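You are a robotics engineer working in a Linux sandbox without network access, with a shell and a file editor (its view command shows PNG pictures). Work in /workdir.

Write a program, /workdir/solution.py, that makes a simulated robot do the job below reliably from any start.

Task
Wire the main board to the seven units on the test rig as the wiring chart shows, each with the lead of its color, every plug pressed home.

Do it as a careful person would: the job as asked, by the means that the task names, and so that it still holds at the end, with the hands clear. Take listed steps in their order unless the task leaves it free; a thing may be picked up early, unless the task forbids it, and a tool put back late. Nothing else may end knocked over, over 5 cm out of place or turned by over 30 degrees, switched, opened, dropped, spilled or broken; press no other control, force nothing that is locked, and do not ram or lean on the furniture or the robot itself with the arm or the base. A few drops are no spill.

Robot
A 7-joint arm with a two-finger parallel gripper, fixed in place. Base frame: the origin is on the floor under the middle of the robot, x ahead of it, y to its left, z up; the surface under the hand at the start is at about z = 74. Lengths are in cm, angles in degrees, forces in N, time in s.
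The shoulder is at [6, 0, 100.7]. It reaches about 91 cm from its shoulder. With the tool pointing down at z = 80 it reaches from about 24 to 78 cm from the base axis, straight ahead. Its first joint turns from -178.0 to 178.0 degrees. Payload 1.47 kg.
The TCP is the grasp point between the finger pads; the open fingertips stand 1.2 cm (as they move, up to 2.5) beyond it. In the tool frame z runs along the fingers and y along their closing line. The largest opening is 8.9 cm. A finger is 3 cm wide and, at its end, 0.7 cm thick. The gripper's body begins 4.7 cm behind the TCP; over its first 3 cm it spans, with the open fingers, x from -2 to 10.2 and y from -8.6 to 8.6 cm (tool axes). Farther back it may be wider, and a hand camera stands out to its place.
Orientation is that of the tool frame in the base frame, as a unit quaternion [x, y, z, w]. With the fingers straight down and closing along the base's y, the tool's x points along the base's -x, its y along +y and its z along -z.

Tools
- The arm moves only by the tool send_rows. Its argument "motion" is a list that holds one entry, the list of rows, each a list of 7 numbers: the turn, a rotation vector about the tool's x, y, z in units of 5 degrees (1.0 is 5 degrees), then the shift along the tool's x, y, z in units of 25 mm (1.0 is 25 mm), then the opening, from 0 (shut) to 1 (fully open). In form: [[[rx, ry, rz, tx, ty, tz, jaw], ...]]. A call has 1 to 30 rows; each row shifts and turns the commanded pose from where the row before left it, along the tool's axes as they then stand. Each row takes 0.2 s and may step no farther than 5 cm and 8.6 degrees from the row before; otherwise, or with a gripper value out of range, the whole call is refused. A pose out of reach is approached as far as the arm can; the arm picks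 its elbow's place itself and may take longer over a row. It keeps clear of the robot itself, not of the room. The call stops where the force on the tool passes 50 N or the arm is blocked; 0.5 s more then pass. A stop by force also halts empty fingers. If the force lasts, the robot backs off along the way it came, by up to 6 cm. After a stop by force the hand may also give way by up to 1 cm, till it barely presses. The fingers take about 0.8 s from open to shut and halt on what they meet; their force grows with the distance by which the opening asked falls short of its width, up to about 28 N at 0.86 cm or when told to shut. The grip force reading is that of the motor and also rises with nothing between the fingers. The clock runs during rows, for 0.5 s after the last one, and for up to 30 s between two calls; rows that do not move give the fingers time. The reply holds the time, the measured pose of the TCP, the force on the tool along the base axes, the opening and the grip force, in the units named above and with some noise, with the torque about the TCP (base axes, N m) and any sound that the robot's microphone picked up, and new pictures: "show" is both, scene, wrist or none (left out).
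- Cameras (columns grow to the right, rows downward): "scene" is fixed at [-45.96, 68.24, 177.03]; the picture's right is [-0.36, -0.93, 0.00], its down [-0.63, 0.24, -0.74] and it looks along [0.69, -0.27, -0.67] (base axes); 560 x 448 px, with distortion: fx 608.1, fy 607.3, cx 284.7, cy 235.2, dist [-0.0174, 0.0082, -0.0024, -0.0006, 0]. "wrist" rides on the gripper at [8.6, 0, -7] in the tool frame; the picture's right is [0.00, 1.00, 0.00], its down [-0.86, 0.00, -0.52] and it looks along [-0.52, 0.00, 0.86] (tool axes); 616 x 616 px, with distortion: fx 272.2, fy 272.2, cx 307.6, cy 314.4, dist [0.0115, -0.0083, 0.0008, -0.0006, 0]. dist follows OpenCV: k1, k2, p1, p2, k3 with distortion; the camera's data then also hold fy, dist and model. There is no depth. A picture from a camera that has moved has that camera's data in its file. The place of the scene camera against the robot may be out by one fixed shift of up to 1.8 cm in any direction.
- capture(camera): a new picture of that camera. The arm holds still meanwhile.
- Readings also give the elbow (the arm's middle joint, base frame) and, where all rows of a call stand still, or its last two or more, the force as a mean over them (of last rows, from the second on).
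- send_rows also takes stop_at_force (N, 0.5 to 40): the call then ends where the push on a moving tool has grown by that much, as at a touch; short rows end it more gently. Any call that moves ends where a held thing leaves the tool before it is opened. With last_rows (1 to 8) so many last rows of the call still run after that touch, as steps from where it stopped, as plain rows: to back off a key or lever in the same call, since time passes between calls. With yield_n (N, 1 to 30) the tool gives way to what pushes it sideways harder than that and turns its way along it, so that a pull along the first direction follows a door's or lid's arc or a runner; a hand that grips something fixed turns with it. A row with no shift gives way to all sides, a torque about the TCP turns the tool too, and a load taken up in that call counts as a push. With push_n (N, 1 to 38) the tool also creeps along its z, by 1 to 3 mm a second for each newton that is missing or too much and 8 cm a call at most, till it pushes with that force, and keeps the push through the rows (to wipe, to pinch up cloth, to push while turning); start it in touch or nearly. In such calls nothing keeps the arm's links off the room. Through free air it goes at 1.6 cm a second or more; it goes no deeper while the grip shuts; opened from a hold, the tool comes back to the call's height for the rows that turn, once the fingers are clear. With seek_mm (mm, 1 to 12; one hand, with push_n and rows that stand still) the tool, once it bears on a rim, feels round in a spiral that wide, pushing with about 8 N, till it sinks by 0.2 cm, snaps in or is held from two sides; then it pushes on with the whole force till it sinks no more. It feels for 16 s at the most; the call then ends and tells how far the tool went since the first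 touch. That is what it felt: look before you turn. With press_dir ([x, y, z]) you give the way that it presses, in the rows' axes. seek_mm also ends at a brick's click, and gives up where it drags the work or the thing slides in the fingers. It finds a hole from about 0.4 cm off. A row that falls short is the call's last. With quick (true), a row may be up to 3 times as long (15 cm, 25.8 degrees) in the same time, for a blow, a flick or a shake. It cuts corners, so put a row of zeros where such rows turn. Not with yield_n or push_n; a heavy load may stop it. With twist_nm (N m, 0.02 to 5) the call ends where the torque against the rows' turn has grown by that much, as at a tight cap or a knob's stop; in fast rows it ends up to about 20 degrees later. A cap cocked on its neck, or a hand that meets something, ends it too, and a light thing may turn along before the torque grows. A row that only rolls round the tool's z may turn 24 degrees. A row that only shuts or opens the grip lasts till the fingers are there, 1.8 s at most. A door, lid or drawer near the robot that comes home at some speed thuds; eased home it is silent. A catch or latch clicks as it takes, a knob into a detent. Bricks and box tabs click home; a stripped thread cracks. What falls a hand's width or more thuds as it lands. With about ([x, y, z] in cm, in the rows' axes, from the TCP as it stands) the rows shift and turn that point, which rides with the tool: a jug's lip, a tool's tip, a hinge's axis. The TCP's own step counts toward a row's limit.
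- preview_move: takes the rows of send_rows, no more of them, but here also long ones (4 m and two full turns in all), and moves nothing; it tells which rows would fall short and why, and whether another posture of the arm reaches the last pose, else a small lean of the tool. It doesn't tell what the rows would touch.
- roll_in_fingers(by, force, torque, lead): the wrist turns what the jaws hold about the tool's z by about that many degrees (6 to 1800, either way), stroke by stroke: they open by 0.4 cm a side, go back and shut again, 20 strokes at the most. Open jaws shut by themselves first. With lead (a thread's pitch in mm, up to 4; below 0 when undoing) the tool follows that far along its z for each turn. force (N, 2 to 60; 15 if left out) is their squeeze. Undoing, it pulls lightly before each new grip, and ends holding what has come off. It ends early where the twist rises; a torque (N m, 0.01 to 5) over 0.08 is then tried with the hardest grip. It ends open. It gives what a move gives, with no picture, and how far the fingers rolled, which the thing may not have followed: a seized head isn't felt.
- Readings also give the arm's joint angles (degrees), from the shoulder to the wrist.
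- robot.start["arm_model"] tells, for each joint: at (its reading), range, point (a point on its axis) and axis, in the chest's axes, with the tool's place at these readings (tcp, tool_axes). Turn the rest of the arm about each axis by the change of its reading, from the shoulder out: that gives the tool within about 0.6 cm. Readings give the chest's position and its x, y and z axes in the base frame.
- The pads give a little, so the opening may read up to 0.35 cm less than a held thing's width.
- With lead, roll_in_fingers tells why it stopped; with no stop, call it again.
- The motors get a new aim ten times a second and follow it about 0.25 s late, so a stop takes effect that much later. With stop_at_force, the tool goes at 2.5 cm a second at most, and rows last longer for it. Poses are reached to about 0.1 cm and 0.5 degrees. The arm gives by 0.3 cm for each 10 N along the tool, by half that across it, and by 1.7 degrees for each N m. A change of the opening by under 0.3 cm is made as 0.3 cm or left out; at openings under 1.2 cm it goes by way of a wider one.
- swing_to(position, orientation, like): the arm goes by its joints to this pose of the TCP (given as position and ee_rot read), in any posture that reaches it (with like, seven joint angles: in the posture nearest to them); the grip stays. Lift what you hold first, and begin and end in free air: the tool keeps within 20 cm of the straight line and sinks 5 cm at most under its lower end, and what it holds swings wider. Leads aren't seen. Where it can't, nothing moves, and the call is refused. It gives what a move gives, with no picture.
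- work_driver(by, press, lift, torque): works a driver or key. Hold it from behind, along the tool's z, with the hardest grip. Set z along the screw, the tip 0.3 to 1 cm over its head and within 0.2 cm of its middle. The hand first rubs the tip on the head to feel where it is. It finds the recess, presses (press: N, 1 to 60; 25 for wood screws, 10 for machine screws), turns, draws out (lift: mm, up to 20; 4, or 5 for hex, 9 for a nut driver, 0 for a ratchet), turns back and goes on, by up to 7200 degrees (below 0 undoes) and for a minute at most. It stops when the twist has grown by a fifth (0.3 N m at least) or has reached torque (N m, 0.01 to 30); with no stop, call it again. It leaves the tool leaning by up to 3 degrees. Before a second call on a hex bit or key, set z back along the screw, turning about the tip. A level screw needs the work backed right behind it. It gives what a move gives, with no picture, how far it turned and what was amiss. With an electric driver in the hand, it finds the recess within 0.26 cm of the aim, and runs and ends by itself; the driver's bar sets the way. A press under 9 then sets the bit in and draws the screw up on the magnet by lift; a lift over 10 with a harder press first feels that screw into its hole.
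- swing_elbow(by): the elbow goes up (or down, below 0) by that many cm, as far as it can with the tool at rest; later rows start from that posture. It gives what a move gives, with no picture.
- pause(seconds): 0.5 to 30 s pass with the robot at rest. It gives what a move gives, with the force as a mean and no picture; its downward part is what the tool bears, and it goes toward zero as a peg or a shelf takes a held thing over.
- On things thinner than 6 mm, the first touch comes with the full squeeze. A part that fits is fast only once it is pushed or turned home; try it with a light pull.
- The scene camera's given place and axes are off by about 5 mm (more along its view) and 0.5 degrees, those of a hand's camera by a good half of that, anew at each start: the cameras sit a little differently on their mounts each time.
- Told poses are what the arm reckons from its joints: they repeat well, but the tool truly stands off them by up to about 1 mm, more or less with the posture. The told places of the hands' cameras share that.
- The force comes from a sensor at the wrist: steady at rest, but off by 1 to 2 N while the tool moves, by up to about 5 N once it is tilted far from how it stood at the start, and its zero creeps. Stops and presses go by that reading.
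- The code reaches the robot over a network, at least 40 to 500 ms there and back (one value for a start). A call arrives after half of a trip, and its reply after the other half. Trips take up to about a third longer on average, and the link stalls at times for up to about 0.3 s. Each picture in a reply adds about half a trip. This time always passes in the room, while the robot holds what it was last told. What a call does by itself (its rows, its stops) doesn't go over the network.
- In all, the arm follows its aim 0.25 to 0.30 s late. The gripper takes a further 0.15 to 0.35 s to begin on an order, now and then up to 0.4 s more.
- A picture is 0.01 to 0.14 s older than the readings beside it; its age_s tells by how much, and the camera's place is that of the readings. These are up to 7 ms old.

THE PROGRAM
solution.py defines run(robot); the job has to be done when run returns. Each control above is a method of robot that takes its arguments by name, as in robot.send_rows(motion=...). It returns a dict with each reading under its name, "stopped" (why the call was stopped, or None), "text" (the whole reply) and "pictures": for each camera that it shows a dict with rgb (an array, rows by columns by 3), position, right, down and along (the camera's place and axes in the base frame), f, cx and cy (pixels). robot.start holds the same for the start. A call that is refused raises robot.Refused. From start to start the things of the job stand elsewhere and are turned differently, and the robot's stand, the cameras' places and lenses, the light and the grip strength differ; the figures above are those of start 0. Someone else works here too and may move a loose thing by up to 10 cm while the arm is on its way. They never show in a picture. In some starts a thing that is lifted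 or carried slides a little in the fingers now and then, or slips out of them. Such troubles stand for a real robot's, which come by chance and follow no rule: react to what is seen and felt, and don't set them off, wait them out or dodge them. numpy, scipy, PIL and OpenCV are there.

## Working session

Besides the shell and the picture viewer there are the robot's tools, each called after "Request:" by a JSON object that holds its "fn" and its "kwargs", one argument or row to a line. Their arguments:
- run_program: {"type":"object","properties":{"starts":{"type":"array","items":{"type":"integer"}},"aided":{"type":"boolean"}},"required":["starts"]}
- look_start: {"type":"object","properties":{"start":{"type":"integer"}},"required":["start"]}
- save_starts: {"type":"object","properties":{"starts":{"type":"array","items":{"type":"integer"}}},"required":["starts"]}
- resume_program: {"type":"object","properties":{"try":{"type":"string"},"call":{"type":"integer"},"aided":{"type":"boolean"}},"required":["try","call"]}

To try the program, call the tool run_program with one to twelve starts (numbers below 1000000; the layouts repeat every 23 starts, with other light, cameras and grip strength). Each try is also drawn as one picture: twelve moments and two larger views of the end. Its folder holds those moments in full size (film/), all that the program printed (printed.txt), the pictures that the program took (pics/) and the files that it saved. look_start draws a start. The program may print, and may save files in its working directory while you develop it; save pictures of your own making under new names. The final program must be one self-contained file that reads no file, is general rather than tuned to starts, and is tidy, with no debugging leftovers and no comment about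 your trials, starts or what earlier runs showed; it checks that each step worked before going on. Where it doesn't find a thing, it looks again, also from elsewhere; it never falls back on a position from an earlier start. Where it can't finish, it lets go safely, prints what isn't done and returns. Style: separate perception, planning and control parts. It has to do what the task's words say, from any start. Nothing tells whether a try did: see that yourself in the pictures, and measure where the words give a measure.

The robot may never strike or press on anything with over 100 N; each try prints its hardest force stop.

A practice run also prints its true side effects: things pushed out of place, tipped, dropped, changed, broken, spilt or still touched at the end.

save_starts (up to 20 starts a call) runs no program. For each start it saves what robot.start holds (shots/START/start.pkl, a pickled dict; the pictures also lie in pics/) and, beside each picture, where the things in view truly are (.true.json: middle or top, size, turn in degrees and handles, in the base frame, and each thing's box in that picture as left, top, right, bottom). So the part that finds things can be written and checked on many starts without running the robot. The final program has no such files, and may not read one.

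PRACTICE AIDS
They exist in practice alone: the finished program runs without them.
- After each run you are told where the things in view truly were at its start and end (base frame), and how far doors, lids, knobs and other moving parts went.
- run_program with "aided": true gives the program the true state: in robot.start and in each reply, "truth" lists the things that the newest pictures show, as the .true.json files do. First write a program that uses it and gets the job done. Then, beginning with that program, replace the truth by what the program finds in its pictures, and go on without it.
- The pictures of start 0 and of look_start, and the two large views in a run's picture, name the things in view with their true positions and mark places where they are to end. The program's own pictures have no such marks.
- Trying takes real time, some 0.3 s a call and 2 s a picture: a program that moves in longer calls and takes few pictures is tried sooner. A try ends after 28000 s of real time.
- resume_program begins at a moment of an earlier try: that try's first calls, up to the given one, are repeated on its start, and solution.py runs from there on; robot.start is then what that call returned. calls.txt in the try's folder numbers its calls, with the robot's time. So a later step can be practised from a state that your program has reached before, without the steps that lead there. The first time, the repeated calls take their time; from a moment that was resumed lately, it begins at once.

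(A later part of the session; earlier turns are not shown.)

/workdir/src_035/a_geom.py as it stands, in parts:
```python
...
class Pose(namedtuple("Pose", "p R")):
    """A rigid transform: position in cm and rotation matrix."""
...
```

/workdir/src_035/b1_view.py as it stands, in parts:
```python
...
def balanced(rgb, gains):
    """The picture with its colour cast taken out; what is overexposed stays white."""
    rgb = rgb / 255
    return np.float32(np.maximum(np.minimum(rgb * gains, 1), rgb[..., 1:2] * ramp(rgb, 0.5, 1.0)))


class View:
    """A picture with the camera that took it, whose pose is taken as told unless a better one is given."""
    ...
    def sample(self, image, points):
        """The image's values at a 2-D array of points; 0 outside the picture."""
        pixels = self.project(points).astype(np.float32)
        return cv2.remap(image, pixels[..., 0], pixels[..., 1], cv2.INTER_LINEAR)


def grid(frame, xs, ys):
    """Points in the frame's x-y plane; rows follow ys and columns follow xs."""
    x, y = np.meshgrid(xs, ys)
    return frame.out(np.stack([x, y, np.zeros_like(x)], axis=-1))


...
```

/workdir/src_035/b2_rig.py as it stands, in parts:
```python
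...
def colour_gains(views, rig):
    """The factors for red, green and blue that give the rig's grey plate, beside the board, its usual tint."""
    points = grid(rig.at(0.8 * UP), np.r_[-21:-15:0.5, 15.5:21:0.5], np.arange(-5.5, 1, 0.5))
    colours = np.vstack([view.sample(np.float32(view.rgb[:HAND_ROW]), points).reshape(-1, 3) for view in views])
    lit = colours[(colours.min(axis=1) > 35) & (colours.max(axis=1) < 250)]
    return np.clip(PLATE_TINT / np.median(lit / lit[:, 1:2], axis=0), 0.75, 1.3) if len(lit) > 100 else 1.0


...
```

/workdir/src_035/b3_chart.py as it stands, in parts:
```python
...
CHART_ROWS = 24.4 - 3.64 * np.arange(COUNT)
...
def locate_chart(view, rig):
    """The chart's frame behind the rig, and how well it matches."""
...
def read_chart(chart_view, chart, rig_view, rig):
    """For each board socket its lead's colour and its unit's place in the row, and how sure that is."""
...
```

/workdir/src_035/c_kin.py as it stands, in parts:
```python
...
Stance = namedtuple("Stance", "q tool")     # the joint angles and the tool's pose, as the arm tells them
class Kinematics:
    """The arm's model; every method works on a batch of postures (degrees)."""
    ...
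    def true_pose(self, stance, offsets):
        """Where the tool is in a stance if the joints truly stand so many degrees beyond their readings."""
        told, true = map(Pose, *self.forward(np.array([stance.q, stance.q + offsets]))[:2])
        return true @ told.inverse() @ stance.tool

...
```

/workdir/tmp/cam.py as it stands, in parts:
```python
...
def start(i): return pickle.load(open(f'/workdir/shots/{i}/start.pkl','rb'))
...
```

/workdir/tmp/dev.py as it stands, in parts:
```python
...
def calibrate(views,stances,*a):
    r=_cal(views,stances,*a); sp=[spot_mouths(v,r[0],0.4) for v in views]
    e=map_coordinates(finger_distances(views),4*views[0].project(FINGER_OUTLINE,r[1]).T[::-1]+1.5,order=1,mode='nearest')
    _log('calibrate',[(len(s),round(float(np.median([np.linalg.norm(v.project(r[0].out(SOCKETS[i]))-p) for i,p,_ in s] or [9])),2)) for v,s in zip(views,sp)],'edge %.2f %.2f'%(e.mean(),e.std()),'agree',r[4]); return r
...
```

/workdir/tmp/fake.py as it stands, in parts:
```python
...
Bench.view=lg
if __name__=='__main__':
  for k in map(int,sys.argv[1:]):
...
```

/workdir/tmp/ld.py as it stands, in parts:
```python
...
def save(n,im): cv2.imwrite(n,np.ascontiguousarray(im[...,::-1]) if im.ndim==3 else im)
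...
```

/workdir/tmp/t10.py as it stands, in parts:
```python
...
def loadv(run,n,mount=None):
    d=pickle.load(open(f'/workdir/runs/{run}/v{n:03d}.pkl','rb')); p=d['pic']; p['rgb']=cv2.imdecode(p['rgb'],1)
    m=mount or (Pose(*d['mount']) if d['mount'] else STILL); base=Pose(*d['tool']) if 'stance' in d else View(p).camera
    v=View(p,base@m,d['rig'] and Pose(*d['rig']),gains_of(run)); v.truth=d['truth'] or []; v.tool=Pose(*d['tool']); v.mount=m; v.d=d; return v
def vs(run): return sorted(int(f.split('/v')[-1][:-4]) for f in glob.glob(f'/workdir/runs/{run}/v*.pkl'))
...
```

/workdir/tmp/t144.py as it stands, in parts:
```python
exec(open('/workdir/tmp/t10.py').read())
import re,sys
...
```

Request:
{"fn": "run_program", "kwargs": {
  "starts": [115,117,118,119,120,121,123,124,125,126,128,134]
}}

```text
start 115: the program ran to its end; ended at 1234 s after 764 calls; force stops 0; side effects: none; picture: runs/035_start115/film.png
truly, at the start (base frame, cm): red lead middle [69.5, 5.9, 74.5]; red plug middle [56.2, 0.6, 74.7], turned -69.0 degrees; red plug middle [82.9, 10.9, 74.7], turned -70.0 degrees; blue lead middle [30.5, 61.0, 74.8]; blue plug middle [19.9, 51.4, 74.7], turned -48.0 degrees; blue plug middle [41.2, 70.5, 74.7], turned -48.0 degrees; white lead middle [29.2, 43.5, 74.3]; white plug middle [19.3, 33.2, 74.6], turned -44.0 degrees; white plug middle [39.3, 53.6, 74.6], turned -44.0 degrees; yellow lead middle [78.6, 9.6, 74.3]; yellow plug middle [68.1, -0.2, 74.7], turned -47.0 degrees; yellow plug middle [89.1, 19.3, 74.7], turned -47.0 degrees; purple lead middle [75.2, -2.2, 74.3]; purple plug middle [64.6, -11.8, 74.6], turned -48.0 degrees; purple plug middle [85.8, 7.3, 74.6], turned -48.0 degrees; orange lead middle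 [29.3, 52.8, 74.3]
truly, at the end (base frame, cm): red lead middle [42.9, 38.4, 81.6]; red plug middle [43.4, 43.7, 78.6], turned 75.0 degrees; red plug middle [47.1, 30.4, 79.0], turned 46.0 degrees; blue lead middle [44.8, 39.2, 83.1]; blue plug middle [47.9, 39.1, 78.6], turned 45.0 degrees; blue plug middle [44.5, 32.8, 79.0], turned 45.0 degrees; white lead middle [54.4, 29.3, 83.7]; white plug middle [52.4, 34.6, 78.6], turned -135.0 degrees; white plug middle [54.7, 22.6, 79.1], turned -135.0 degrees; yellow lead middle [57.0, 27.0, 82.7]; yellow plug middle [57.0, 30.1, 78.6], turned -45.0 degrees; yellow plug middle [52.1, 25.1, 79.0], turned 165.0 degrees; purple lead middle [56.6, 24.8, 84.7]; purple plug middle [61.5, 25.5, 78.7], turned 46.0 degrees; purple plug middle [49.6, 27.8, 79.0], turned 45.0 degrees; orange lead middle [64.3, 18.1, 83.1]
seated 14 time 1233.3

start 117: the program ran to its end; ended at 1319 s after 821 calls; force stops 0; side effects: none; picture: runs/035_start117/film.png
truly, at the start (base frame, cm): red lead middle [51.7, -40.1, 74.3]; red plug middle [37.4, -40.8, 74.7], turned -88.0 degrees; red plug middle [66.0, -39.6, 74.7], turned -88.0 degrees; blue lead middle [52.8, 21.8, 74.3]; blue plug middle [38.6, 20.4, 74.7], turned -85.0 degrees; blue plug middle [67.1, 23.1, 74.7], turned -85.0 degrees; white lead middle [46.7, 17.9, 74.3]; white plug middle [32.6, 15.6, 74.6], turned -81.0 degrees; white plug middle [60.8, 20.0, 74.6], turned -81.0 degrees; yellow lead middle [44.5, -34.2, 74.3]; yellow plug middle [30.2, -32.7, 74.7], turned -96.0 degrees; yellow plug middle [58.7, -35.9, 74.7], turned -96.0 degrees; purple lead middle [45.3, -51.4, 74.3]; purple plug middle [31.3, -48.3, 74.6], turned -103.0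 degrees; purple plug middle [59.2, -54.7, 74.6], turned -103.0 degrees; orange lead middle [41.1, 27.3, 74.3]
truly, at the end (base frame, cm): red lead middle [49.0, 5.4, 81.3]; red plug middle [51.5, 10.2, 78.6], turned -60.0 degrees; red plug middle [44.7, -1.9, 79.0], turned 0.0 degrees; blue lead middle [51.8, 3.1, 82.1]; blue plug middle [51.6, 3.8, 78.6], turned 0.0 degrees; blue plug middle [44.7, 1.8, 79.0], turned 0.0 degrees; white lead middle [50.8, -9.2, 83.9]; white plug middle [51.5, -2.6, 78.6], turned 180.0 degrees; white plug middle [44.6, -12.7, 79.1], turned 180.0 degrees; yellow lead middle [46.2, -10.2, 83.6]; yellow plug middle [51.5, -9.0, 78.6], turned 177.0 degrees; yellow plug middle [44.8, -9.0, 79.0], turned 122.0 degrees; purple lead middle [46.1, -12.6, 83.3]; purple plug middle [51.5, -15.4, 78.6], turned 1.0 degrees; purple plug middle [44.8, -5.4, 79.1], turned 0.0 degrees; orange lead middle [51.0, -19.4, 80.2]
red lead: the red plug is not where it was
seated 14 time 1318.6

start 118: the program ran to its end; ended at 1305 s after 814 calls; force stops 0; side effects: none; picture: runs/035_start118/film.png
truly, at the start (base frame, cm): red lead middle [58.5, -53.3, 74.5]; red plug middle [44.9, -57.2, 74.7], turned -84.0 degrees; red plug middle [70.5, -45.8, 74.7], turned -48.0 degrees; blue lead middle [65.2, 26.6, 74.3]; blue plug middle [50.9, 25.6, 74.7], turned -86.0 degrees; blue plug middle [79.5, 27.5, 74.7], turned -86.0 degrees; white lead middle [51.1, 11.7, 74.3]; white plug middle [37.4, 7.5, 74.6], turned -73.0 degrees; white plug middle [64.8, 15.7, 74.6], turned -73.0 degrees; yellow lead middle [53.7, -41.0, 74.3]; yellow plug middle [39.5, -43.1, 74.7], turned -82.0 degrees; yellow plug middle [67.9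, -39.1, 74.7], turned -82.0 degrees; purple lead middle [56.9, -51.3, 74.3]; purple plug middle [42.8, -49.6, 74.6], turned -93.0 degrees; purple plug middle [70.8, -53.7, 74.6], turned -94.0 degrees; orange lead middle [52.0, 19.2, 74.3]
truly, at the end (base frame, cm): red lead middle [59.9, 1.1, 80.9]; red plug middle [61.5, 5.2, 78.6], turned -90.0 degrees; red plug middle [54.7, -6.7, 79.0], turned 91.0 degrees; blue lead middle [58.0, 0.2, 85.0]; blue plug middle [61.5, -1.2, 78.6], turned 2.0 degrees; blue plug middle [54.6, -3.1, 79.0], turned 1.0 degrees; white lead middle [59.6, -13.8, 83.8]; white plug middle [61.6, -7.6, 78.6], turned 180.0 degrees; white plug middle [54.6, -17.7, 79.1], turned -180.0 degrees; yellow lead middle [59.2, -16.4, 83.7]; yellow plug middle [61.6, -14.0, 78.6], turned -90.0 degrees; yellow plug middle [54.6, -14.0, 79.0], turned 122.0 degrees; purple lead middle [58.6, -17.2, 84.8]; purple plug middle [61.6, -20.5, 78.7], turned 1.0 degrees; purple plug middle [54.6, -10.4, 79.0], turned 1.0 degrees; orange lead middle [59.2, -27.6, 81.9]
yellow lead: something is in the way of the yellow plug
blue lead: something is in the way of the blue plug
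seated 14 time 1304.7

start 119: the program ran to its end; ended at 1525 s after 792 calls; force stops 0; side effects: none; picture: runs/035_start119/film.png
truly, at the start (base frame, cm): red lead middle [49.3, -46.4, 74.3]; red plug middle [35.0, -47.6, 74.7], turned -85.0 degrees; red plug middle [63.6, -45.3, 74.7], turned -85.0 degrees; blue lead middle [56.0, 21.9, 74.3]; blue plug middle [41.8, 22.9, 74.7], turned -94.0 degrees; blue plug middle [70.3, 20.8, 74.7], turned -94.0 degrees; white lead middle [52.1, 14.6, 74.4]; white plug middle [37.9, 15.7, 74.6], turned -96.0 degrees; white plug middle [66.2, 12.7, 74.6], turned -98.0 degrees; yellow lead middle [49.9, -39.7, 74.3]; yellow plug middle [35.6, -39.6, 74.7], turned -91.0 degrees; yellow plug middle [64.2, -40.0, 74.7], turned -91.0 degrees; purple lead middle [54.7, -51.6, 74.3]; purple plug middle [40.5, -53.9, 74.6], turned -81.0 degrees; purple plug middle [68.8, -49.5, 74.6], turned -81.0 degrees; orange lead middle [58.6, 15.9, 74.4]
truly, at the end (base frame, cm): red lead middle [54.9, 0.1, 81.5]; red plug middle [56.5, 5.2, 78.6], turned -90.0 degrees; red plug middle [49.6, -6.8, 79.0], turned 0.0 degrees; blue lead middle [54.3, 0.8, 83.0]; blue plug middle [56.6, -1.2, 78.6], turned 0.0 degrees; blue plug middle [49.6, -3.2, 79.0], turned 1.0 degrees; white lead middle [54.5, -13.8, 83.9]; white plug middle [56.5, -7.6, 78.6], turned -180.0 degrees; white plug middle [49.6, -17.7, 79.1], turned -180.0 degrees; yellow lead middle [52.7, -15.9, 84.9]; yellow plug middle [56.5, -14.0, 78.6], turned -92.0 degrees; yellow plug middle [49.7, -14.0, 79.0], turned 122.0 degrees; purple lead middle [52.1, -17.0, 85.1]; purple plug middle [56.5, -20.4, 78.6], turned 1.0 degrees; purple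 plug middle [49.7, -10.4, 79.1], turned 0.0 degrees; orange lead middle [54.7, -25.8, 82.2]
yellow lead: the arm was stopped: stopped in row 5: the held thing left the tool; the commanded pose is now the measured one
red lead: the red plug is not where it was
seated 14 time 1523.9

start 120: the program ran to its end; ended at 199 s after 115 calls; force stops 0; side effects: none; picture: runs/035_start120/film.png
truly, at the start (base frame, cm): red lead middle [56.1, -47.1, 74.3]; red plug middle [42.6, -42.7, 74.7], turned -102.0 degrees; red plug middle [69.3, -52.5, 74.7], turned -108.0 degrees; blue lead middle [53.6, 20.0, 74.3]; blue plug middle [39.3, 19.9, 74.7], turned -90.0 degrees; blue plug middle [67.9, 19.9, 74.7], turned -90.0 degrees; white lead middle [57.9, 8.4, 74.3]; white plug middle [43.6, 7.8, 74.6], turned -88.0 degrees; white plug middle [72.2, 8.7, 74.6], turned -88.0 degrees; yellow lead middle [60.8, -47.2, 74.5]; yellow plug middle [46.6, -48.6, 74.7], turned -86.0 degrees; yellow plug middle [75.0, -45.1, 74.7], turned -79.0 degrees; purple lead middle [52.2, -58.1, 74.3]; purple plug middle [37.9, -58.8, 74.6], turned -88.0 degrees; purple plug middle [66.5, -57.6, 74.6], turned -88.0 degrees; orange lead middle [58.4, 15.4, 74.3]
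truly, at the end (base frame, cm): red lead middle [56.1, -47.1, 74.3]; red plug middle [42.6, -42.7, 74.7], turned -102.0 degrees; red plug middle [69.3, -52.5, 74.7], turned -108.0 degrees; blue lead middle [53.6, 20.0, 74.3]; blue plug middle [39.3, 19.9, 74.7], turned -90.0 degrees; blue plug middle [67.9, 19.9, 74.7], turned -90.0 degrees; white lead middle [57.9, 8.4, 74.3]; white plug middle [43.6, 7.8, 74.6], turned -88.0 degrees; white plug middle [72.2, 8.7, 74.6], turned -88.0 degrees; yellow lead middle [60.8, -47.2, 74.5]; yellow plug middle [46.6, -48.6, 74.7], turned -86.0 degrees; yellow plug middle [75.0, -45.1, 74.7], turned -79.0 degrees; purple lead middle [52.2, -58.1, 74.3]; purple plug middle [37.9, -58.8, 74.6], turned -88.0 degrees; purple plug middle [66.5, -57.6, 74.6], turned -88.0 degrees; orange lead middle [58.4, 15.4, 74.3]
rig: the chart could not be read
rig: the chart could not be read
rig: the chart could not be read
rig: the chart could not be read
Not done: no lead is connected.
seated 0 time 199.2

start 121: the program ran to its end; ended at 1245 s after 777 calls; force stops 0; side effects: none; picture: runs/035_start121/film.png
truly, at the start (base frame, cm): red lead middle [58.1, -50.7, 74.3]; red plug middle [44.3, -47.0, 74.7], turned -105.0 degrees; red plug middle [71.9, -54.6, 74.7], turned -105.0 degrees; blue lead middle [58.0, 29.3, 74.3]; blue plug middle [43.9, 32.1, 74.7], turned -101.0 degrees; blue plug middle [72.0, 26.4, 74.7], turned -101.0 degrees; white lead middle [48.5, 12.9, 74.3]; white plug middle [34.3, 10.6, 74.6], turned -81.0 degrees; white plug middle [62.6, 15.0, 74.6], turned -82.0 degrees; yellow lead middle [55.7, -42.9, 74.3]; yellow plug middle [41.8, -39.4, 74.7], turned -105.0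 degrees; yellow plug middle [69.5, -46.6, 74.7], turned -105.0 degrees; purple lead middle [51.3, -57.4, 74.3]; purple plug middle [37.0, -58.1, 74.6], turned -88.0 degrees; purple plug middle [65.6, -56.9, 74.6], turned -88.0 degrees; orange lead middle [59.4, 17.6, 74.3]
truly, at the end (base frame, cm): red lead middle [53.2, 1.6, 81.2]; red plug middle [56.6, 5.2, 78.6], turned 1.0 degrees; red plug middle [49.6, -6.8, 79.0], turned 1.0 degrees; blue lead middle [54.0, -0.2, 82.9]; blue plug middle [56.6, -1.2, 78.6], turned 1.0 degrees; blue plug middle [49.6, -3.2, 79.0], turned 0.0 degrees; white lead middle [55.2, -13.7, 83.8]; white plug middle [56.5, -7.6, 78.6], turned 180.0 degrees; white plug middle [49.6, -17.6, 79.1], turned -180.0 degrees; yellow lead middle [54.3, -16.2, 83.4]; yellow plug middle [56.5, -14.0, 78.6], turned -90.0 degrees; yellow plug middle [49.6, -14.0, 79.0], turned 120.0 degrees; purple lead middle [52.8, -17.3, 84.7]; purple plug middle [56.6, -20.4, 78.7], turned 1.0 degrees; purple plug middle [49.7, -10.4, 79.0], turned 0.0 degrees; orange lead middle [55.3, -25.8, 81.4]
blue lead: something is in the way of the blue plug
seated 14 time 1245.3

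start 123: the program ran to its end; ended at 1310 s after 748 calls; force stops 0; side effects: none; picture: runs/035_start123/film.png
truly, at the start (base frame, cm): red lead middle [52.5, -52.5, 74.3]; red plug middle [38.1, -52.5, 74.7], turned -91.0 degrees; red plug middle [66.8, -52.8, 74.7], turned -91.0 degrees; blue lead middle [55.5, 20.6, 74.3]; blue plug middle [41.2, 21.5, 74.7], turned -94.0 degrees; blue plug middle [69.8, 19.6, 74.7], turned -94.0 degrees; white lead middle [53.9, 6.7, 74.3]; white plug middle [39.9, 3.9, 74.6], turned -79.0 degrees; white plug middle [68.0, 9.4, 74.6], turned -79.0 degrees; yellow lead middle [60.5, -46.8, 74.3]; yellow plug middle [46.1, -46.2, 74.7], turned -93.0 degrees; yellow plug middle [74.7, -47.6, 74.7], turned -93.0 degrees; purple lead middle [53.0, -58.5, 74.3]; purple plug middle [38.7, -57.2, 74.6], turned -95.0 degrees; purple plug middle [67.2, -59.9, 74.6], turned -95.0 degrees; orange lead middle [58.9, 12.8, 74.3]
truly, at the end (base frame, cm): red lead middle [58.3, -3.4, 81.1]; red plug middle [61.6, 0.2, 78.6], turned 0.0 degrees; red plug middle [54.7, -11.8, 79.0], turned 0.0 degrees; blue lead middle [58.4, -4.9, 84.2]; blue plug middle [61.6, -6.2, 78.6], turned 1.0 degrees; blue plug middle [54.6, -8.2, 79.0], turned 0.0 degrees; white lead middle [59.5, -17.0, 83.7]; white plug middle [61.6, -12.6, 78.6], turned 180.0 degrees; white plug middle [54.8, -22.6, 79.1], turned 178.0 degrees; yellow lead middle [59.6, -21.1, 83.1]; yellow plug middle [61.6, -19.0, 78.6], turned -90.0 degrees; yellow plug middle [54.6, -19.0, 79.0], turned 120.0 degrees; purple lead middle [58.4, -22.3, 84.9]; purple plug middle [61.6, -25.4, 78.7], turned 1.0 degrees; purple plug middle [54.8, -15.4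, 79.0], turned 1.0 degrees; orange lead middle [61.2, -30.1, 80.2]
seated 14 time 1309.4

start 124: the program ran to its end; ended at 1566 s after 1001 calls; force stops 0; side effects: none; picture: runs/035_start124/film.png
truly, at the start (base frame, cm): red lead middle [74.9, 1.0, 74.3]; red plug middle [64.0, -8.4, 74.7], turned -50.0 degrees; red plug middle [85.9, 10.1, 74.7], turned -50.0 degrees; blue lead middle [33.6, 53.6, 74.8]; blue plug middle [20.9, 46.7, 74.9], turned -63.0 degrees; blue plug middle [46.0, 60.7, 74.7], turned -59.0 degrees; white lead middle [33.9, 44.5, 74.3]; white plug middle [27.9, 31.6, 74.6], turned -17.0 degrees; white plug middle [41.1, 56.7, 74.6], turned -26.0 degrees; yellow lead middle [78.3, 9.6, 74.3]; yellow plug middle [67.3, 0.4, 74.7], turned -50.0 degrees; yellow plug middle [89.3, 18.7, 74.7], turned -50.0 degrees; purple lead middle [82.0, 0.3, 74.3]; purple plug middle [72.3, -10.3, 74.6], turned -43.0 degrees; purple plug middle [91.7, 10.7, 74.6], turned -43.0 degrees; orange lead middle [25.2, 49.9, 74.3]
truly, at the end (base frame, cm): red lead middle [43.6, 38.8, 81.0]; red plug middle [43.4, 43.7, 78.6], turned 45.0 degrees; red plug middle [47.0, 30.3, 79.0], turned 46.0 degrees; blue lead middle [44.6, 39.2, 83.9]; blue plug middle [47.9, 39.1, 78.6], turned 45.0 degrees; blue plug middle [44.5, 32.8, 79.0], turned 45.0 degrees; white lead middle [56.5, 29.7, 82.8]; white plug middle [54.5, 22.6, 79.1], turned 46.0 degrees; white plug middle [52.5, 34.7, 78.7], turned 45.0 degrees; yellow lead middle [55.7, 29.5, 81.9]; yellow plug middle [57.0, 30.1, 78.6], turned -45.0 degrees; yellow plug middle [52.1, 25.2, 79.0], turned 167.0 degrees; purple lead middle [56.2, 25.0, 83.8]; purple plug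 middle [61.5, 25.5, 78.6], turned 46.0 degrees; purple plug middle [49.6, 27.8, 79.0], turned 46.0 degrees; orange lead middle [64.7, 18.1, 83.4]
white lead: the arm finds no way on with the plug
purple lead: the arm was stopped: stopped in row 5: the held thing left the tool; the commanded pose is now the measured one
purple lead: the arm was stopped: stopped in row 6: the held thing left the tool; the commanded pose is now the measured one
seated 14 time 1565.8

start 125: the program ran to its end; ended at 1290 s after 758 calls; force stops 0; side effects: none; picture: runs/035_start125/film.png
truly, at the start (base frame, cm): red lead middle [50.4, -52.3, 74.3]; red plug middle [36.1, -51.1, 74.7], turned -95.0 degrees; red plug middle [64.7, -53.7, 74.7], turned -95.0 degrees; blue lead middle [54.8, 20.6, 74.3]; blue plug middle [40.5, 21.3, 74.7], turned -93.0 degrees; blue plug middle [69.1, 19.7, 74.7], turned -93.0 degrees; white lead middle [51.1, 7.4, 74.3]; white plug middle [36.8, 7.4, 74.6], turned -91.0 degrees; white plug middle [65.4, 7.0, 74.6], turned -91.0 degrees; yellow lead middle [41.4, -47.1, 74.3]; yellow plug middle [27.2, -45.4, 74.7], turned -97.0 degrees; yellow plug middle [55.6, -49.0, 74.7], turned -97.0 degrees; purple lead middle [49.2, -58.8, 74.3]; purple plug middle [35.4, -55.1, 74.6], turned -106.0 degrees; purple plug middle [62.9, -62.8, 74.6], turned -106.0 degrees; orange lead middle [45.4, 14.9, 74.3]
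truly, at the end (base frame, cm): red lead middle [47.5, -3.2, 81.6]; red plug middle [51.5, 0.2, 78.6], turned 30.0 degrees; red plug middle [44.8, -11.8, 79.0], turned 0.0 degrees; blue lead middle [48.3, -4.8, 84.9]; blue plug middle [51.5, -6.2, 78.6], turned 1.0 degrees; blue plug middle [44.7, -8.1, 79.0], turned 0.0 degrees; white lead middle [49.9, -18.5, 83.8]; white plug middle [51.6, -12.6, 78.6], turned 180.0 degrees; white plug middle [44.6, -22.5, 79.1], turned -179.0 degrees; yellow lead middle [49.4, -21.4, 83.5]; yellow plug middle [51.5, -19.0, 78.6], turned -91.0 degrees; yellow plug middle [44.6, -19.0, 79.0], turned 120.0 degrees; purple lead middle [47.6, -22.4, 84.6]; purple plug middle [51.5, -25.5, 78.7], turned 1.0 degrees; purple plug middle [44.7, -15.4, 79.0], turned 0.0 degrees; orange lead middle [48.6, -33.1, 83.3]
seated 14 time 1289.5

start 126: the program ran to its end; ended at 2173 s after 1102 calls; force stops 0; side effects: none; picture: runs/035_start126/film.png
truly, at the start (base frame, cm): red lead middle [66.1, -37.4, 74.3]; red plug middle [52.1, -40.2, 74.7], turned -80.0 degrees; red plug middle [80.2, -34.9, 74.7], turned -79.0 degrees; blue lead middle [69.2, 31.0, 74.3]; blue plug middle [54.9, 30.7, 74.7], turned -89.0 degrees; blue plug middle [83.5, 31.1, 74.7], turned -89.0 degrees; white lead middle [62.2, 20.8, 74.3]; white plug middle [48.1, 18.7, 74.6], turned -82.0 degrees; white plug middle [76.4, 22.7, 74.6], turned -82.0 degrees; yellow lead middle [56.4, -38.0, 74.5]; yellow plug middle [42.2, -36.1, 74.7], turned -98.0 degrees; yellow plug middle [70.5, -40.1, 74.7], turned -98.0 degrees; purple lead middle [58.4, -44.7, 74.3]; purple plug middle [44.1, -45.5, 74.6], turned -87.0 degrees; purple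 plug middle [72.7, -44.1, 74.6], turned -87.0 degrees; orange lead middle [68.5, 24.4, 74.3]
truly, at the end (base frame, cm): red lead middle [62.9, 6.9, 81.0]; red plug middle [66.5, 10.2, 78.6], turned 0.0 degrees; red plug middle [59.7, -1.8, 79.0], turned 1.0 degrees; blue lead middle [63.8, 5.4, 83.4]; blue plug middle [66.6, 3.8, 78.6], turned 0.0 degrees; blue plug middle [59.6, 1.8, 79.0], turned 1.0 degrees; white lead middle [65.9, -8.2, 84.9]; white plug middle [59.7, -12.6, 79.0], turned -1.0 degrees; white plug middle [66.6, -2.6, 78.7], turned 0.0 degrees; yellow lead middle [66.6, -10.2, 80.6]; yellow plug middle [66.5, -9.0, 78.6], turned -90.0 degrees; yellow plug middle [59.8, -9.0, 79.0], turned 89.0 degrees; purple lead middle [60.6, -12.1, 81.2]; purple plug middle [59.8, -5.4, 79.1], turned -180.0 degrees; purple plug middle [66.4, -15.4, 78.6], turned -180.0 degrees; orange lead middle [64.3, -22.0, 81.9]
purple lead: the flat purple plug sits askew in the fingers
purple lead: the flat purple plug sits askew in the fingers
purple lead: something is in the way of the purple plug
yellow lead: the fingers did not close squarely on the yellow plug
red lead: the arm finds no pose from which to look
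red lead: the arm finds no pose from which to look
seated 14 time 2172.2

start 128: the program ran to its end; ended at 1304 s after 795 calls; force stops 0; side effects: none; picture: runs/035_start128/film.png
truly, at the start (base frame, cm): red lead middle [51.9, -50.5, 74.3]; red plug middle [37.6, -51.1, 74.7], turned -88.0 degrees; red plug middle [66.2, -50.1, 74.7], turned -88.0 degrees; blue lead middle [59.0, 23.3, 74.3]; blue plug middle [45.0, 20.5, 74.7], turned -79.0 degrees; blue plug middle [73.1, 25.8, 74.7], turned -79.0 degrees; white lead middle [61.1, 9.4, 74.3]; white plug middle [46.9, 11.3, 74.6], turned -97.0 degrees; white plug middle [75.2, 7.1, 74.6], turned -99.0 degrees; yellow lead middle [45.9, -45.9, 74.3]; yellow plug middle [31.7, -43.8, 74.7], turned -99.0 degrees; yellow plug middle [60.1, -48.2, 74.7], turned -99.0 degrees; purple lead middle [48.3, -57.5, 74.3]; purple plug middle [34.0, -57.1, 74.6], turned -92.0 degrees; purple plug middle [62.6, -58.1, 74.6], turned -92.0 degrees; orange lead middle [52.7, 13.6, 74.3]
truly, at the end (base frame, cm): red lead middle [53.0, -3.2, 81.4]; red plug middle [56.6, 0.2, 78.6], turned 0.0 degrees; red plug middle [49.7, -11.8, 79.0], turned 0.0 degrees; blue lead middle [54.3, -4.9, 82.7]; blue plug middle [56.6, -6.2, 78.6], turned -1.0 degrees; blue plug middle [49.6, -8.2, 79.0], turned 1.0 degrees; white lead middle [54.3, -17.4, 83.2]; white plug middle [56.6, -12.6, 78.6], turned 180.0 degrees; white plug middle [49.8, -22.6, 79.1], turned 179.0 degrees; yellow lead middle [54.5, -21.2, 83.0]; yellow plug middle [56.6, -19.0, 78.6], turned -91.0 degrees; yellow plug middle [49.6, -19.0, 79.0], turned 119.0 degrees; purple lead middle [53.0, -22.4, 84.8]; purple plug middle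 [56.6, -25.5, 78.7], turned 1.0 degrees; purple plug middle [49.7, -15.4, 79.0], turned 0.0 degrees; orange lead middle [56.1, -30.2, 80.2]
red lead: the arm finds no way on with the plug
orange lead: the fingers did not close squarely on the orange plug
seated 14 time 1304.0

start 134: the program ran to its end; ended at 1512 s after 971 calls; force stops 0; side effects: none; picture: runs/035_start134/film.png
truly, at the start (base frame, cm): red lead middle [56.0, -45.8, 74.3]; red plug middle [42.4, -50.4, 74.7], turned -74.0 degrees; red plug middle [69.5, -41.1, 74.7], turned -71.0 degrees; blue lead middle [47.7, 19.7, 74.3]; blue plug middle [33.4, 18.2, 74.7], turned -84.0 degrees; blue plug middle [61.9, 21.0, 74.7], turned -84.0 degrees; white lead middle [60.8, 10.3, 74.3]; white plug middle [46.7, 8.2, 74.6], turned -82.0 degrees; white plug middle [75.0, 12.2, 74.6], turned -82.0 degrees; yellow lead middle [47.7, -43.4, 74.5]; yellow plug middle [33.6, -40.9, 74.7], turned -102.0 degrees; yellow plug middle [61.8, -46.2, 74.7], turned -103.0 degrees; purple lead middle [50.6, -59.5, 74.3]; purple plug middle [37.0, -64.0, 74.6], turned -72.0 degrees; purple plug middle [64.2, -55.3, 74.6], turned -72.0 degrees; orange lead middle [53.2, 13.5, 74.3]
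truly, at the end (base frame, cm): red lead middle [53.2, -5.4, 82.8]; red plug middle [56.4, 0.2, 78.6], turned -62.0 degrees; red plug middle [49.7, -11.8, 79.0], turned -1.0 degrees; blue lead middle [54.2, -4.1, 83.0]; blue plug middle [56.6, -6.2, 78.6], turned 0.0 degrees; blue plug middle [49.6, -8.2, 79.0], turned 0.0 degrees; white lead middle [53.1, -18.1, 83.0]; white plug middle [56.5, -12.6, 78.6], turned 179.0 degrees; white plug middle [49.6, -22.6, 79.1], turned -179.0 degrees; yellow lead middle [51.9, -20.6, 84.5]; yellow plug middle [49.7, -18.9, 79.0], turned -57.0 degrees; yellow plug middle [56.5, -19.0, 78.6], turned -2.0 degrees; purple lead middle [51.1, -22.0, 84.5]; purple plug middle [56.4, -25.4, 78.7], turned 1.0 degrees; purple plug middle [49.7, -15.3, 79.1], turned 0.0 degrees; orange lead middle [55.9, -29.8, 80.1]
purple lead: the arm finds no way on with the plug
red lead: the red plug is not where it was
seated 14 time 1511.5
```

```bash
cd /workdir && python tmp/ev.py 035_start{115,117,118,119,121,123,124,125,126,128,134}; cat runs/035_start120/log.txt | cut -c1-200; cat src/b3_chart.py; ls runs/035_start120/*.pkl | head -30 | tr '\n' ' '; python tmp/s1.py tmp/a.png 2 1.0 035_start120:5,12
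```

```text
start115 whA:68/0 whB:56/-180 grA:68/0 grB:56/-180 puA:68/-180 puB:59/-90 yeA:56/-60 yeB:62/-90 reA:68/-180 445.reBpv reB:61/-60r blA:68/-180 blB:51/-90 orA:62/0 orB:63/-90r
start117 48.whAlay 70.whAnogrip whA:62/0 whB:58/-90 grA:68/0 grB:55/0 puA:68/-180 puB:51/-90 yeA:56/-60 yeB:58/-90 427.yeBHOOK reA:68/-180 497.reB!not_where reB:66/-60r blA:68/-180 blB:62/-90r orA:68/0 orB:53/-90r
start118 whA:56/0 whB:55/-180 grA:68/0 grB:57/-180r puA:68/-180 puB:59/-90 310.yeA!in_the_way yeA:53/-60 yeB:62/-90x2rr reA:68/-180 reB:56/-90r blA:68/-180 588.blB!in_the_way blB:50/-90 orA:62/0 orB:68/-90rrr
start119 whA:68/0 whB:55/-180r grA:68/0 grB:56/-180 puA:68/-180 puB:58/-90 yeA:56/-60 359.yeB!left_the_tool yeB:62/-90 402.yeBHOOK reA:68/-180 472.reB!not_where reB:62/-90 blA:68/-180 blB:63/-90r orA:68/0 orB:62/-90
start121 whA:62/0 whB:56/-180 grA:68/0 grB:57/-180r puA:68/-180 puB:59/-90 yeA:62/-60 yeB:63/-90r reA:68/-180 reB:55/-90r blA:68/-180 550.blB!in_the_way blB:53/-90r orA:68/0 orB:68/-90r
start123 whA:62/0 whB:56/-180 grA:68/0 grB:58/-180r puA:68/-180 puB:60/-90r yeA:61/-60 yeB:62/-90 reA:68/-180 reB:55/-90 blA:68/-180 blB:51/-90 orA:68/0 orB:55/-90r
start124 42.whA!no_way_on whA:53/0 whB:59/-90 grA:68/0 grB:57/-180x2r 268.puA!left_the_tool 290.puAlay 291.puA!left_the_tool 314.puAlay puA:68/-180 puB:68/0x13 yeA:55/-60 yeB:61/-90 reA:68/-180 667.reBpv reB:54/-90r blA:68/-180 blB:51/-90 orA:68/0 orB:66/-90
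start125 whA:50/0 whB:57/-180 grA:68/0 grB:58/-180r puA:68/-180 puB:59/-90 yeA:56/-60r yeB:61/-90 reA:68/-180 reB:55/-60r blA:68/-180 blB:51/-90 orA:68/0 orB:68/-90r
start126 43.whAlay whA:68/0 whB:58/-90 155.grAnogrip 172.grAlay grA:68/0 grB:57/-180 292.puAlay puA:68/-180 359.puBnogrip 370.puBlay 395.puB!SETBACK_connect_othe 440.puBlay 459.puB!in_the_way puB:65/0 yeA:68/-90 570.yeB!squarely yeB:62/-90x3 655.reA!no_pose 688.reAlay reA:68/-180 reB:65/-90r blA:68/-180 blB:51/-90r orA:68/0 orB:54/-90
start128 whA:68/0 whB:56/-180 grA:68/0 grB:58/-180r puA:68/-180 puB:60/-90 yeA:56/-60 yeB:62/-90 reA:68/-180 455.reB!no_way_on reB:52/-90 blA:68/-180 blB:51/-90 orA:68/0 665.orB!squarely orB:54/-90r
start134 whA:62/0 whB:57/-180x4r grA:68/0 grB:57/-180 255.puAlay 286.puA!no_way_on puA:53/-180 puB:47/-90x13 yeA:56/-60 yeB:59/-90 561.yeBHOOK reA:56/-180x2 642.reB!not_where reB:54/-60r blA:68/-180 blB:64/-90r orA:68/0 orB:65/-90rr
[21 42s] calibrate [(12, 0.11), (9, 0.35), (11, 0.09), (9, 0.18)] edge 0.46 0.15 agree 4
[21 42s] SETBACK survey the chart could not be read w 8.89 q [-75.  35.  70. 103. -45.  69. -80.]
[40 86s] calibrate [(11, 0.24), (8, 0.39), (12, 0.22), (10, 0.18)] edge 0.52 0.18 agree 4
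[40 86s] SETBACK survey the chart could not be read w 8.89 q [-80.  43.  79. 104. -54.  72. -90.]
[67 140s] calibrate [(13, 0.26), (9, 0.28), (13, 0.3), (8, 0.29)] edge 0.21 0.28 agree 4
[67 140s] SETBACK survey the chart could not be read w 8.89 q [-76.  48.  81.  99. -57.  82. -59.]
[91 192s] calibrate [(11, 0.14), (9, 0.19), (12, 0.22), (8, 0.21)] edge 0.55 0.15 agree 4
[91 192s] SETBACK survey the chart could not be read w 8.89 q [ -82.   45.   82.  105.  -56.   72. -101.]
[93 199s] end [] sounds  cpu 30


# ---------------------------------------------------------------- perception: the wiring chart

# The chart's frame: origin in the middle of its lower edge, x to the right, y up its face.
CHART_ROWS = 24.4 - 3.64 * np.arange(COUNT)


def standardised(image):
    image = image.astype(np.float32) - image.mean()
    return image / (np.linalg.norm(image) + 1e-6)


def chart_pattern(xs, ys):
    """How white the chart is where, leaving aside what its rows say."""
    x, y = np.meshgrid(xs, ys)
    rise = (y[..., None] - CHART_ROWS)
    pattern = np.where((abs(x) < 21) & (y > 0) & (y < 30), 1.0, 0.3)
    for left, right, middle, half, shade in ((-19.7, -14.1, 0, 1.5, 0.25), (-14.1, 5, -0.75, 0.5, 0.3),
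                                             (-9, 0, 0.7, 0.6, 0.7), (8, 16.5, 0, 0.9, 0.6)):
        pattern[(x > left) & (x < right) & (abs(rise - middle).min(axis=2) < half)] = shade
    pattern[(abs(x + 0.9) < 18.3) & (abs(y - 28.2) < 1.2)] = 0.55
    return cv2.GaussianBlur(pattern.astype(np.float32), (0, 0), 1.0)


def locate_chart(view, rig):
    """The chart's frame behind the rig, and how well it matches."""
    def frame(x):
        return rig @ Pose(np.r_[x[:2], 0], turn(UP, x[2]) @ turn([1, 0, 0], 60))

    pitch, reach = 0.33, 18.0
    xs, ys = np.arange(-23, 23, pitch), np.arange(-1, 32, pitch)
    pattern = chart_pattern(xs, ys)
    whiteness = cv2.GaussianBlur(view.rgb.min(axis=2).astype(np.float32), (0, 0), 2.0)
    found = []
    for depth, yaw in itertools.product(np.arange(14, 36, 1.0), np.arange(-24, 25, 3.0)):
        flat = view.sample(whiteness, grid(frame([0, depth, yaw]), np.arange(xs[0] - reach, xs[-1] + reach, pitch), ys))
        place, score = peak(cv2.matchTemplate(flat, pattern, cv2.TM_CCOEFF_NORMED))
        found.append((score, np.r_[([0, depth, 0] + (place[0] * pitch - reach) * level(yaw))[:2], yaw]))

    def misses(x):
        return (standardised(view.sample(whiteness, grid(frame(x), xs, ys))) - standardised(pattern)).ravel()

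    def slopes(x):
        return np.column_stack([misses(x + step) - misses(x - step) for step in 0.1 * np.eye(3)]) / 0.2

    best = least_squares(misses, max(found, key=lambda item: item[0])[1], slopes, max_nfev=30)
    return frame(best.x), 1 - best.cost


def word(view, frame, half_width, half_height):
    """The word printed round the frame's origin, cut to its ink and brought to one size."""
    patch = view.sample(grey(view), grid(frame, np.linspace(-half_width, half_width, 240),
                                         np.linspace(half_height, -half_height, 56)))
    ink = 1 - patch / (cv2.dilate(patch, np.ones((56, 25), np.uint8)) + 1)
    ink /= np.percentile(ink, 97) + 1e-3
    cols = np.flatnonzero(ink[18:38].max(axis=0) > 0.6)
    inked = ink[:, 60:180].mean(axis=1) > 0.2
    rows = np.flatnonzero(inked & (np.cumsum(~inked) == np.cumsum(~inked)[28]))
    if len(cols) < 20 or len(rows) < 8:
        return np.zeros((16, 96), np.float32)
    cut = cv2.resize(ink[rows[0]:rows[-1] + 1, cols[0]:cols[-1] + 1], (96, 16), interpolation=cv2.INTER_AREA)
    return standardised(cv2.GaussianBlur(cut, (0, 0), 1.2))


def read_chart(chart_view, chart, rig_view, rig):
    """For each board socket its lead's colour and its unit's place in the row, and how sure that is."""
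    names = list(HUES) + ["white"]
    shares = np.zeros((COUNT, len(names)))
    for row, y in enumerate(CHART_ROWS):
        bar = chart_view.sample(chart_view.rgb.astype(np.float32) / 255,
                                grid(chart, np.linspace(-12, 3, 40), y - 0.75 + np.linspace(-0.15, 0.15, 3)))
        hsv = cv2.cvtColor(bar, cv2.COLOR_RGB2HSV)
        shares[row] = [hue_mask(hsv, low - 4, high + 4, 0.35).mean() for low, high, *_ in HUES.values()] + \
                      [(hsv[..., 1] < 0.33).mean()]
    charted = [word(chart_view, chart @ Pose(np.array([12.2, y, 0]), np.eye(3)), 6.7, 1.2) for y in CHART_ROWS]
    labels = [word(rig_view, rig @ Pose(place - [0, 2.35, 0], np.eye(3)), 2.92, 0.68) for place in SOCKETS[COUNT:]]
    alike = np.array([[(first * second).sum() for second in labels] for first in charted])
    rows, colours = linear_sum_assignment(-shares)
    units = linear_sum_assignment(-alike)[1]
    rivals = np.where(np.eye(COUNT, dtype=bool)[units], -1, alike).max(axis=1)
    return ([(names[colour], int(place)) for colour, place in zip(colours, units)],
            min(shares[rows, colours].min() / 2, np.sort(alike[rows, units] - rivals)[1]))
runs/035_start120/v005.pkl runs/035_start120/v008.pkl runs/035_start120/v011.pkl runs/035_start120/v016.pkl runs/035_start120/v021.pkl runs/035_start120/v026.pkl runs/035_start120/v029.pkl runs/035_start120/v032.pkl runs/035_start120/v035.pkl runs/035_start120/v040.pkl runs/035_start120/v046.pkl runs/035_start120/v048.pkl runs/035_start120/v051.pkl runs/035_start120/v054.pkl runs/035_start120/v058.pkl runs/035_start120/v061.pkl runs/035_start120/v067.pkl runs/035_start120/v072.pkl runs/035_start120/v074.pkl runs/035_start120/v077.pkl runs/035_start120/v080.pkl runs/035_start120/v083.pkl runs/035_start120/v086.pkl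 runs/035_start120/v091.pkl 
```

View /workdir/tmp/a.png

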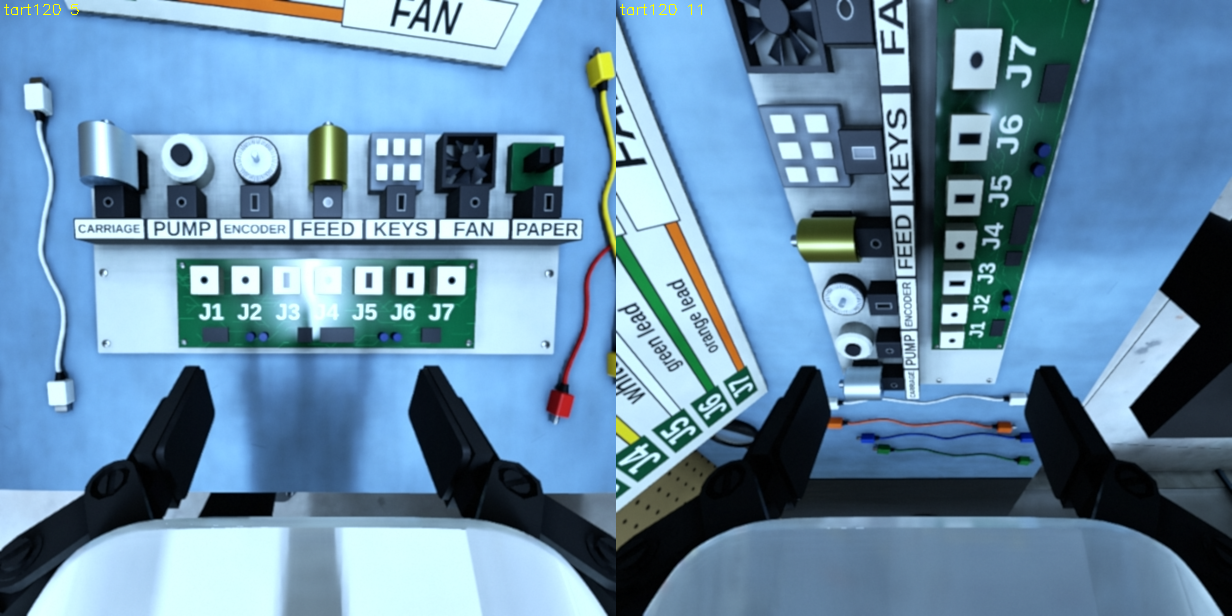

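```bash
cd /workdir && cat > tmp/t146.py <<'E'
exec(open('/workdir/tmp/t10.py').read())
import sys
def survey(run,k=0):
    V=vs(run)[k:k+5]; st=pickle.load(open(f'/workdir/shots/0/start.pkl','rb'))
    D=[pickle.load(open(f'/workdir/runs/{run}/v{n:03d}.pkl','rb')) for n in V]
    for d in D: d['pic']['rgb']=cv2.imdecode(d['pic']['rgb'],1)
    mount=Pose(*D[0]['mount']); views=[View(d['pic'],Pose(*d['tool'])@mount) for d in D]
    rig=Pose(*D[1]['rig']); top,front=views[:2]; rest=[top]+views[2:]
    stances=[Stance(d['stance'][0],Pose(*d['stance'][1])) for d in D]; model=Kinematics(st)
    rig,mount,off,slots,ag=calibrate(rest,[stances[0]]+stances[2:],model,rig,mount)
    front.camera=model.true_pose(stances[1],off)@mount
    return top,front,rig,colour_gains(rest,rig)
if __name__=='__main__' and sys.argv[1:]:
  src=open('/workdir/src/b3_chart.py').read().replace("    return ([(names","    print(shares[rows,colours],alike[rows,units]-rivals)\n    return ([(names"); exec(src)
  for run in sys.argv[1:]:
    top,front,rig,g=survey(run); chart,score=locate_chart(front,rig); print(run,g,score,read_chart(front,chart,top,rig))
    for y in CHART_ROWS:
        bar=front.sample(front.rgb.astype(np.float32)/255,grid(chart,np.linspace(-12,3,40),y-0.75+np.linspace(-0.15,0.15,3)))
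        print(np.median(cv2.cvtColor(bar,cv2.COLOR_RGB2HSV),axis=(0,1)), np.median(cv2.cvtColor(balanced(bar*255,g),cv2.COLOR_RGB2HSV),axis=(0,1)))
    save('tmp/a.png',front.rgb)
E
python tmp/t146.py 035_start120
```

```text
[1.   1.   1.   0.85 1.   0.   1.  ] [0.57 0.76 0.24 0.67 0.72 0.51 0.72]
035_start120 [1.2  1.   0.85] 0.8225131 ([('blue', 1), ('red', 0), ('purple', 4), ('yellow', 3), ('white', 2), ('green', 6), ('orange', 5)], np.float64(0.0))
[225.76   0.92   0.75] [223.83   0.88   0.63]
[358.44   0.81   0.53] [0.6  0.85 0.64]
[254.02   0.79   0.57] [264.62   0.75   0.49]
[64.79  0.73  0.7 ] [51.08  0.8   0.79]
[205.94   0.25   0.93] [48.19  0.06  0.84]
[146.17   0.77   0.35] [136.73   0.72   0.35]
[22.15  0.66  0.57] [19.46  0.76  0.69]
```

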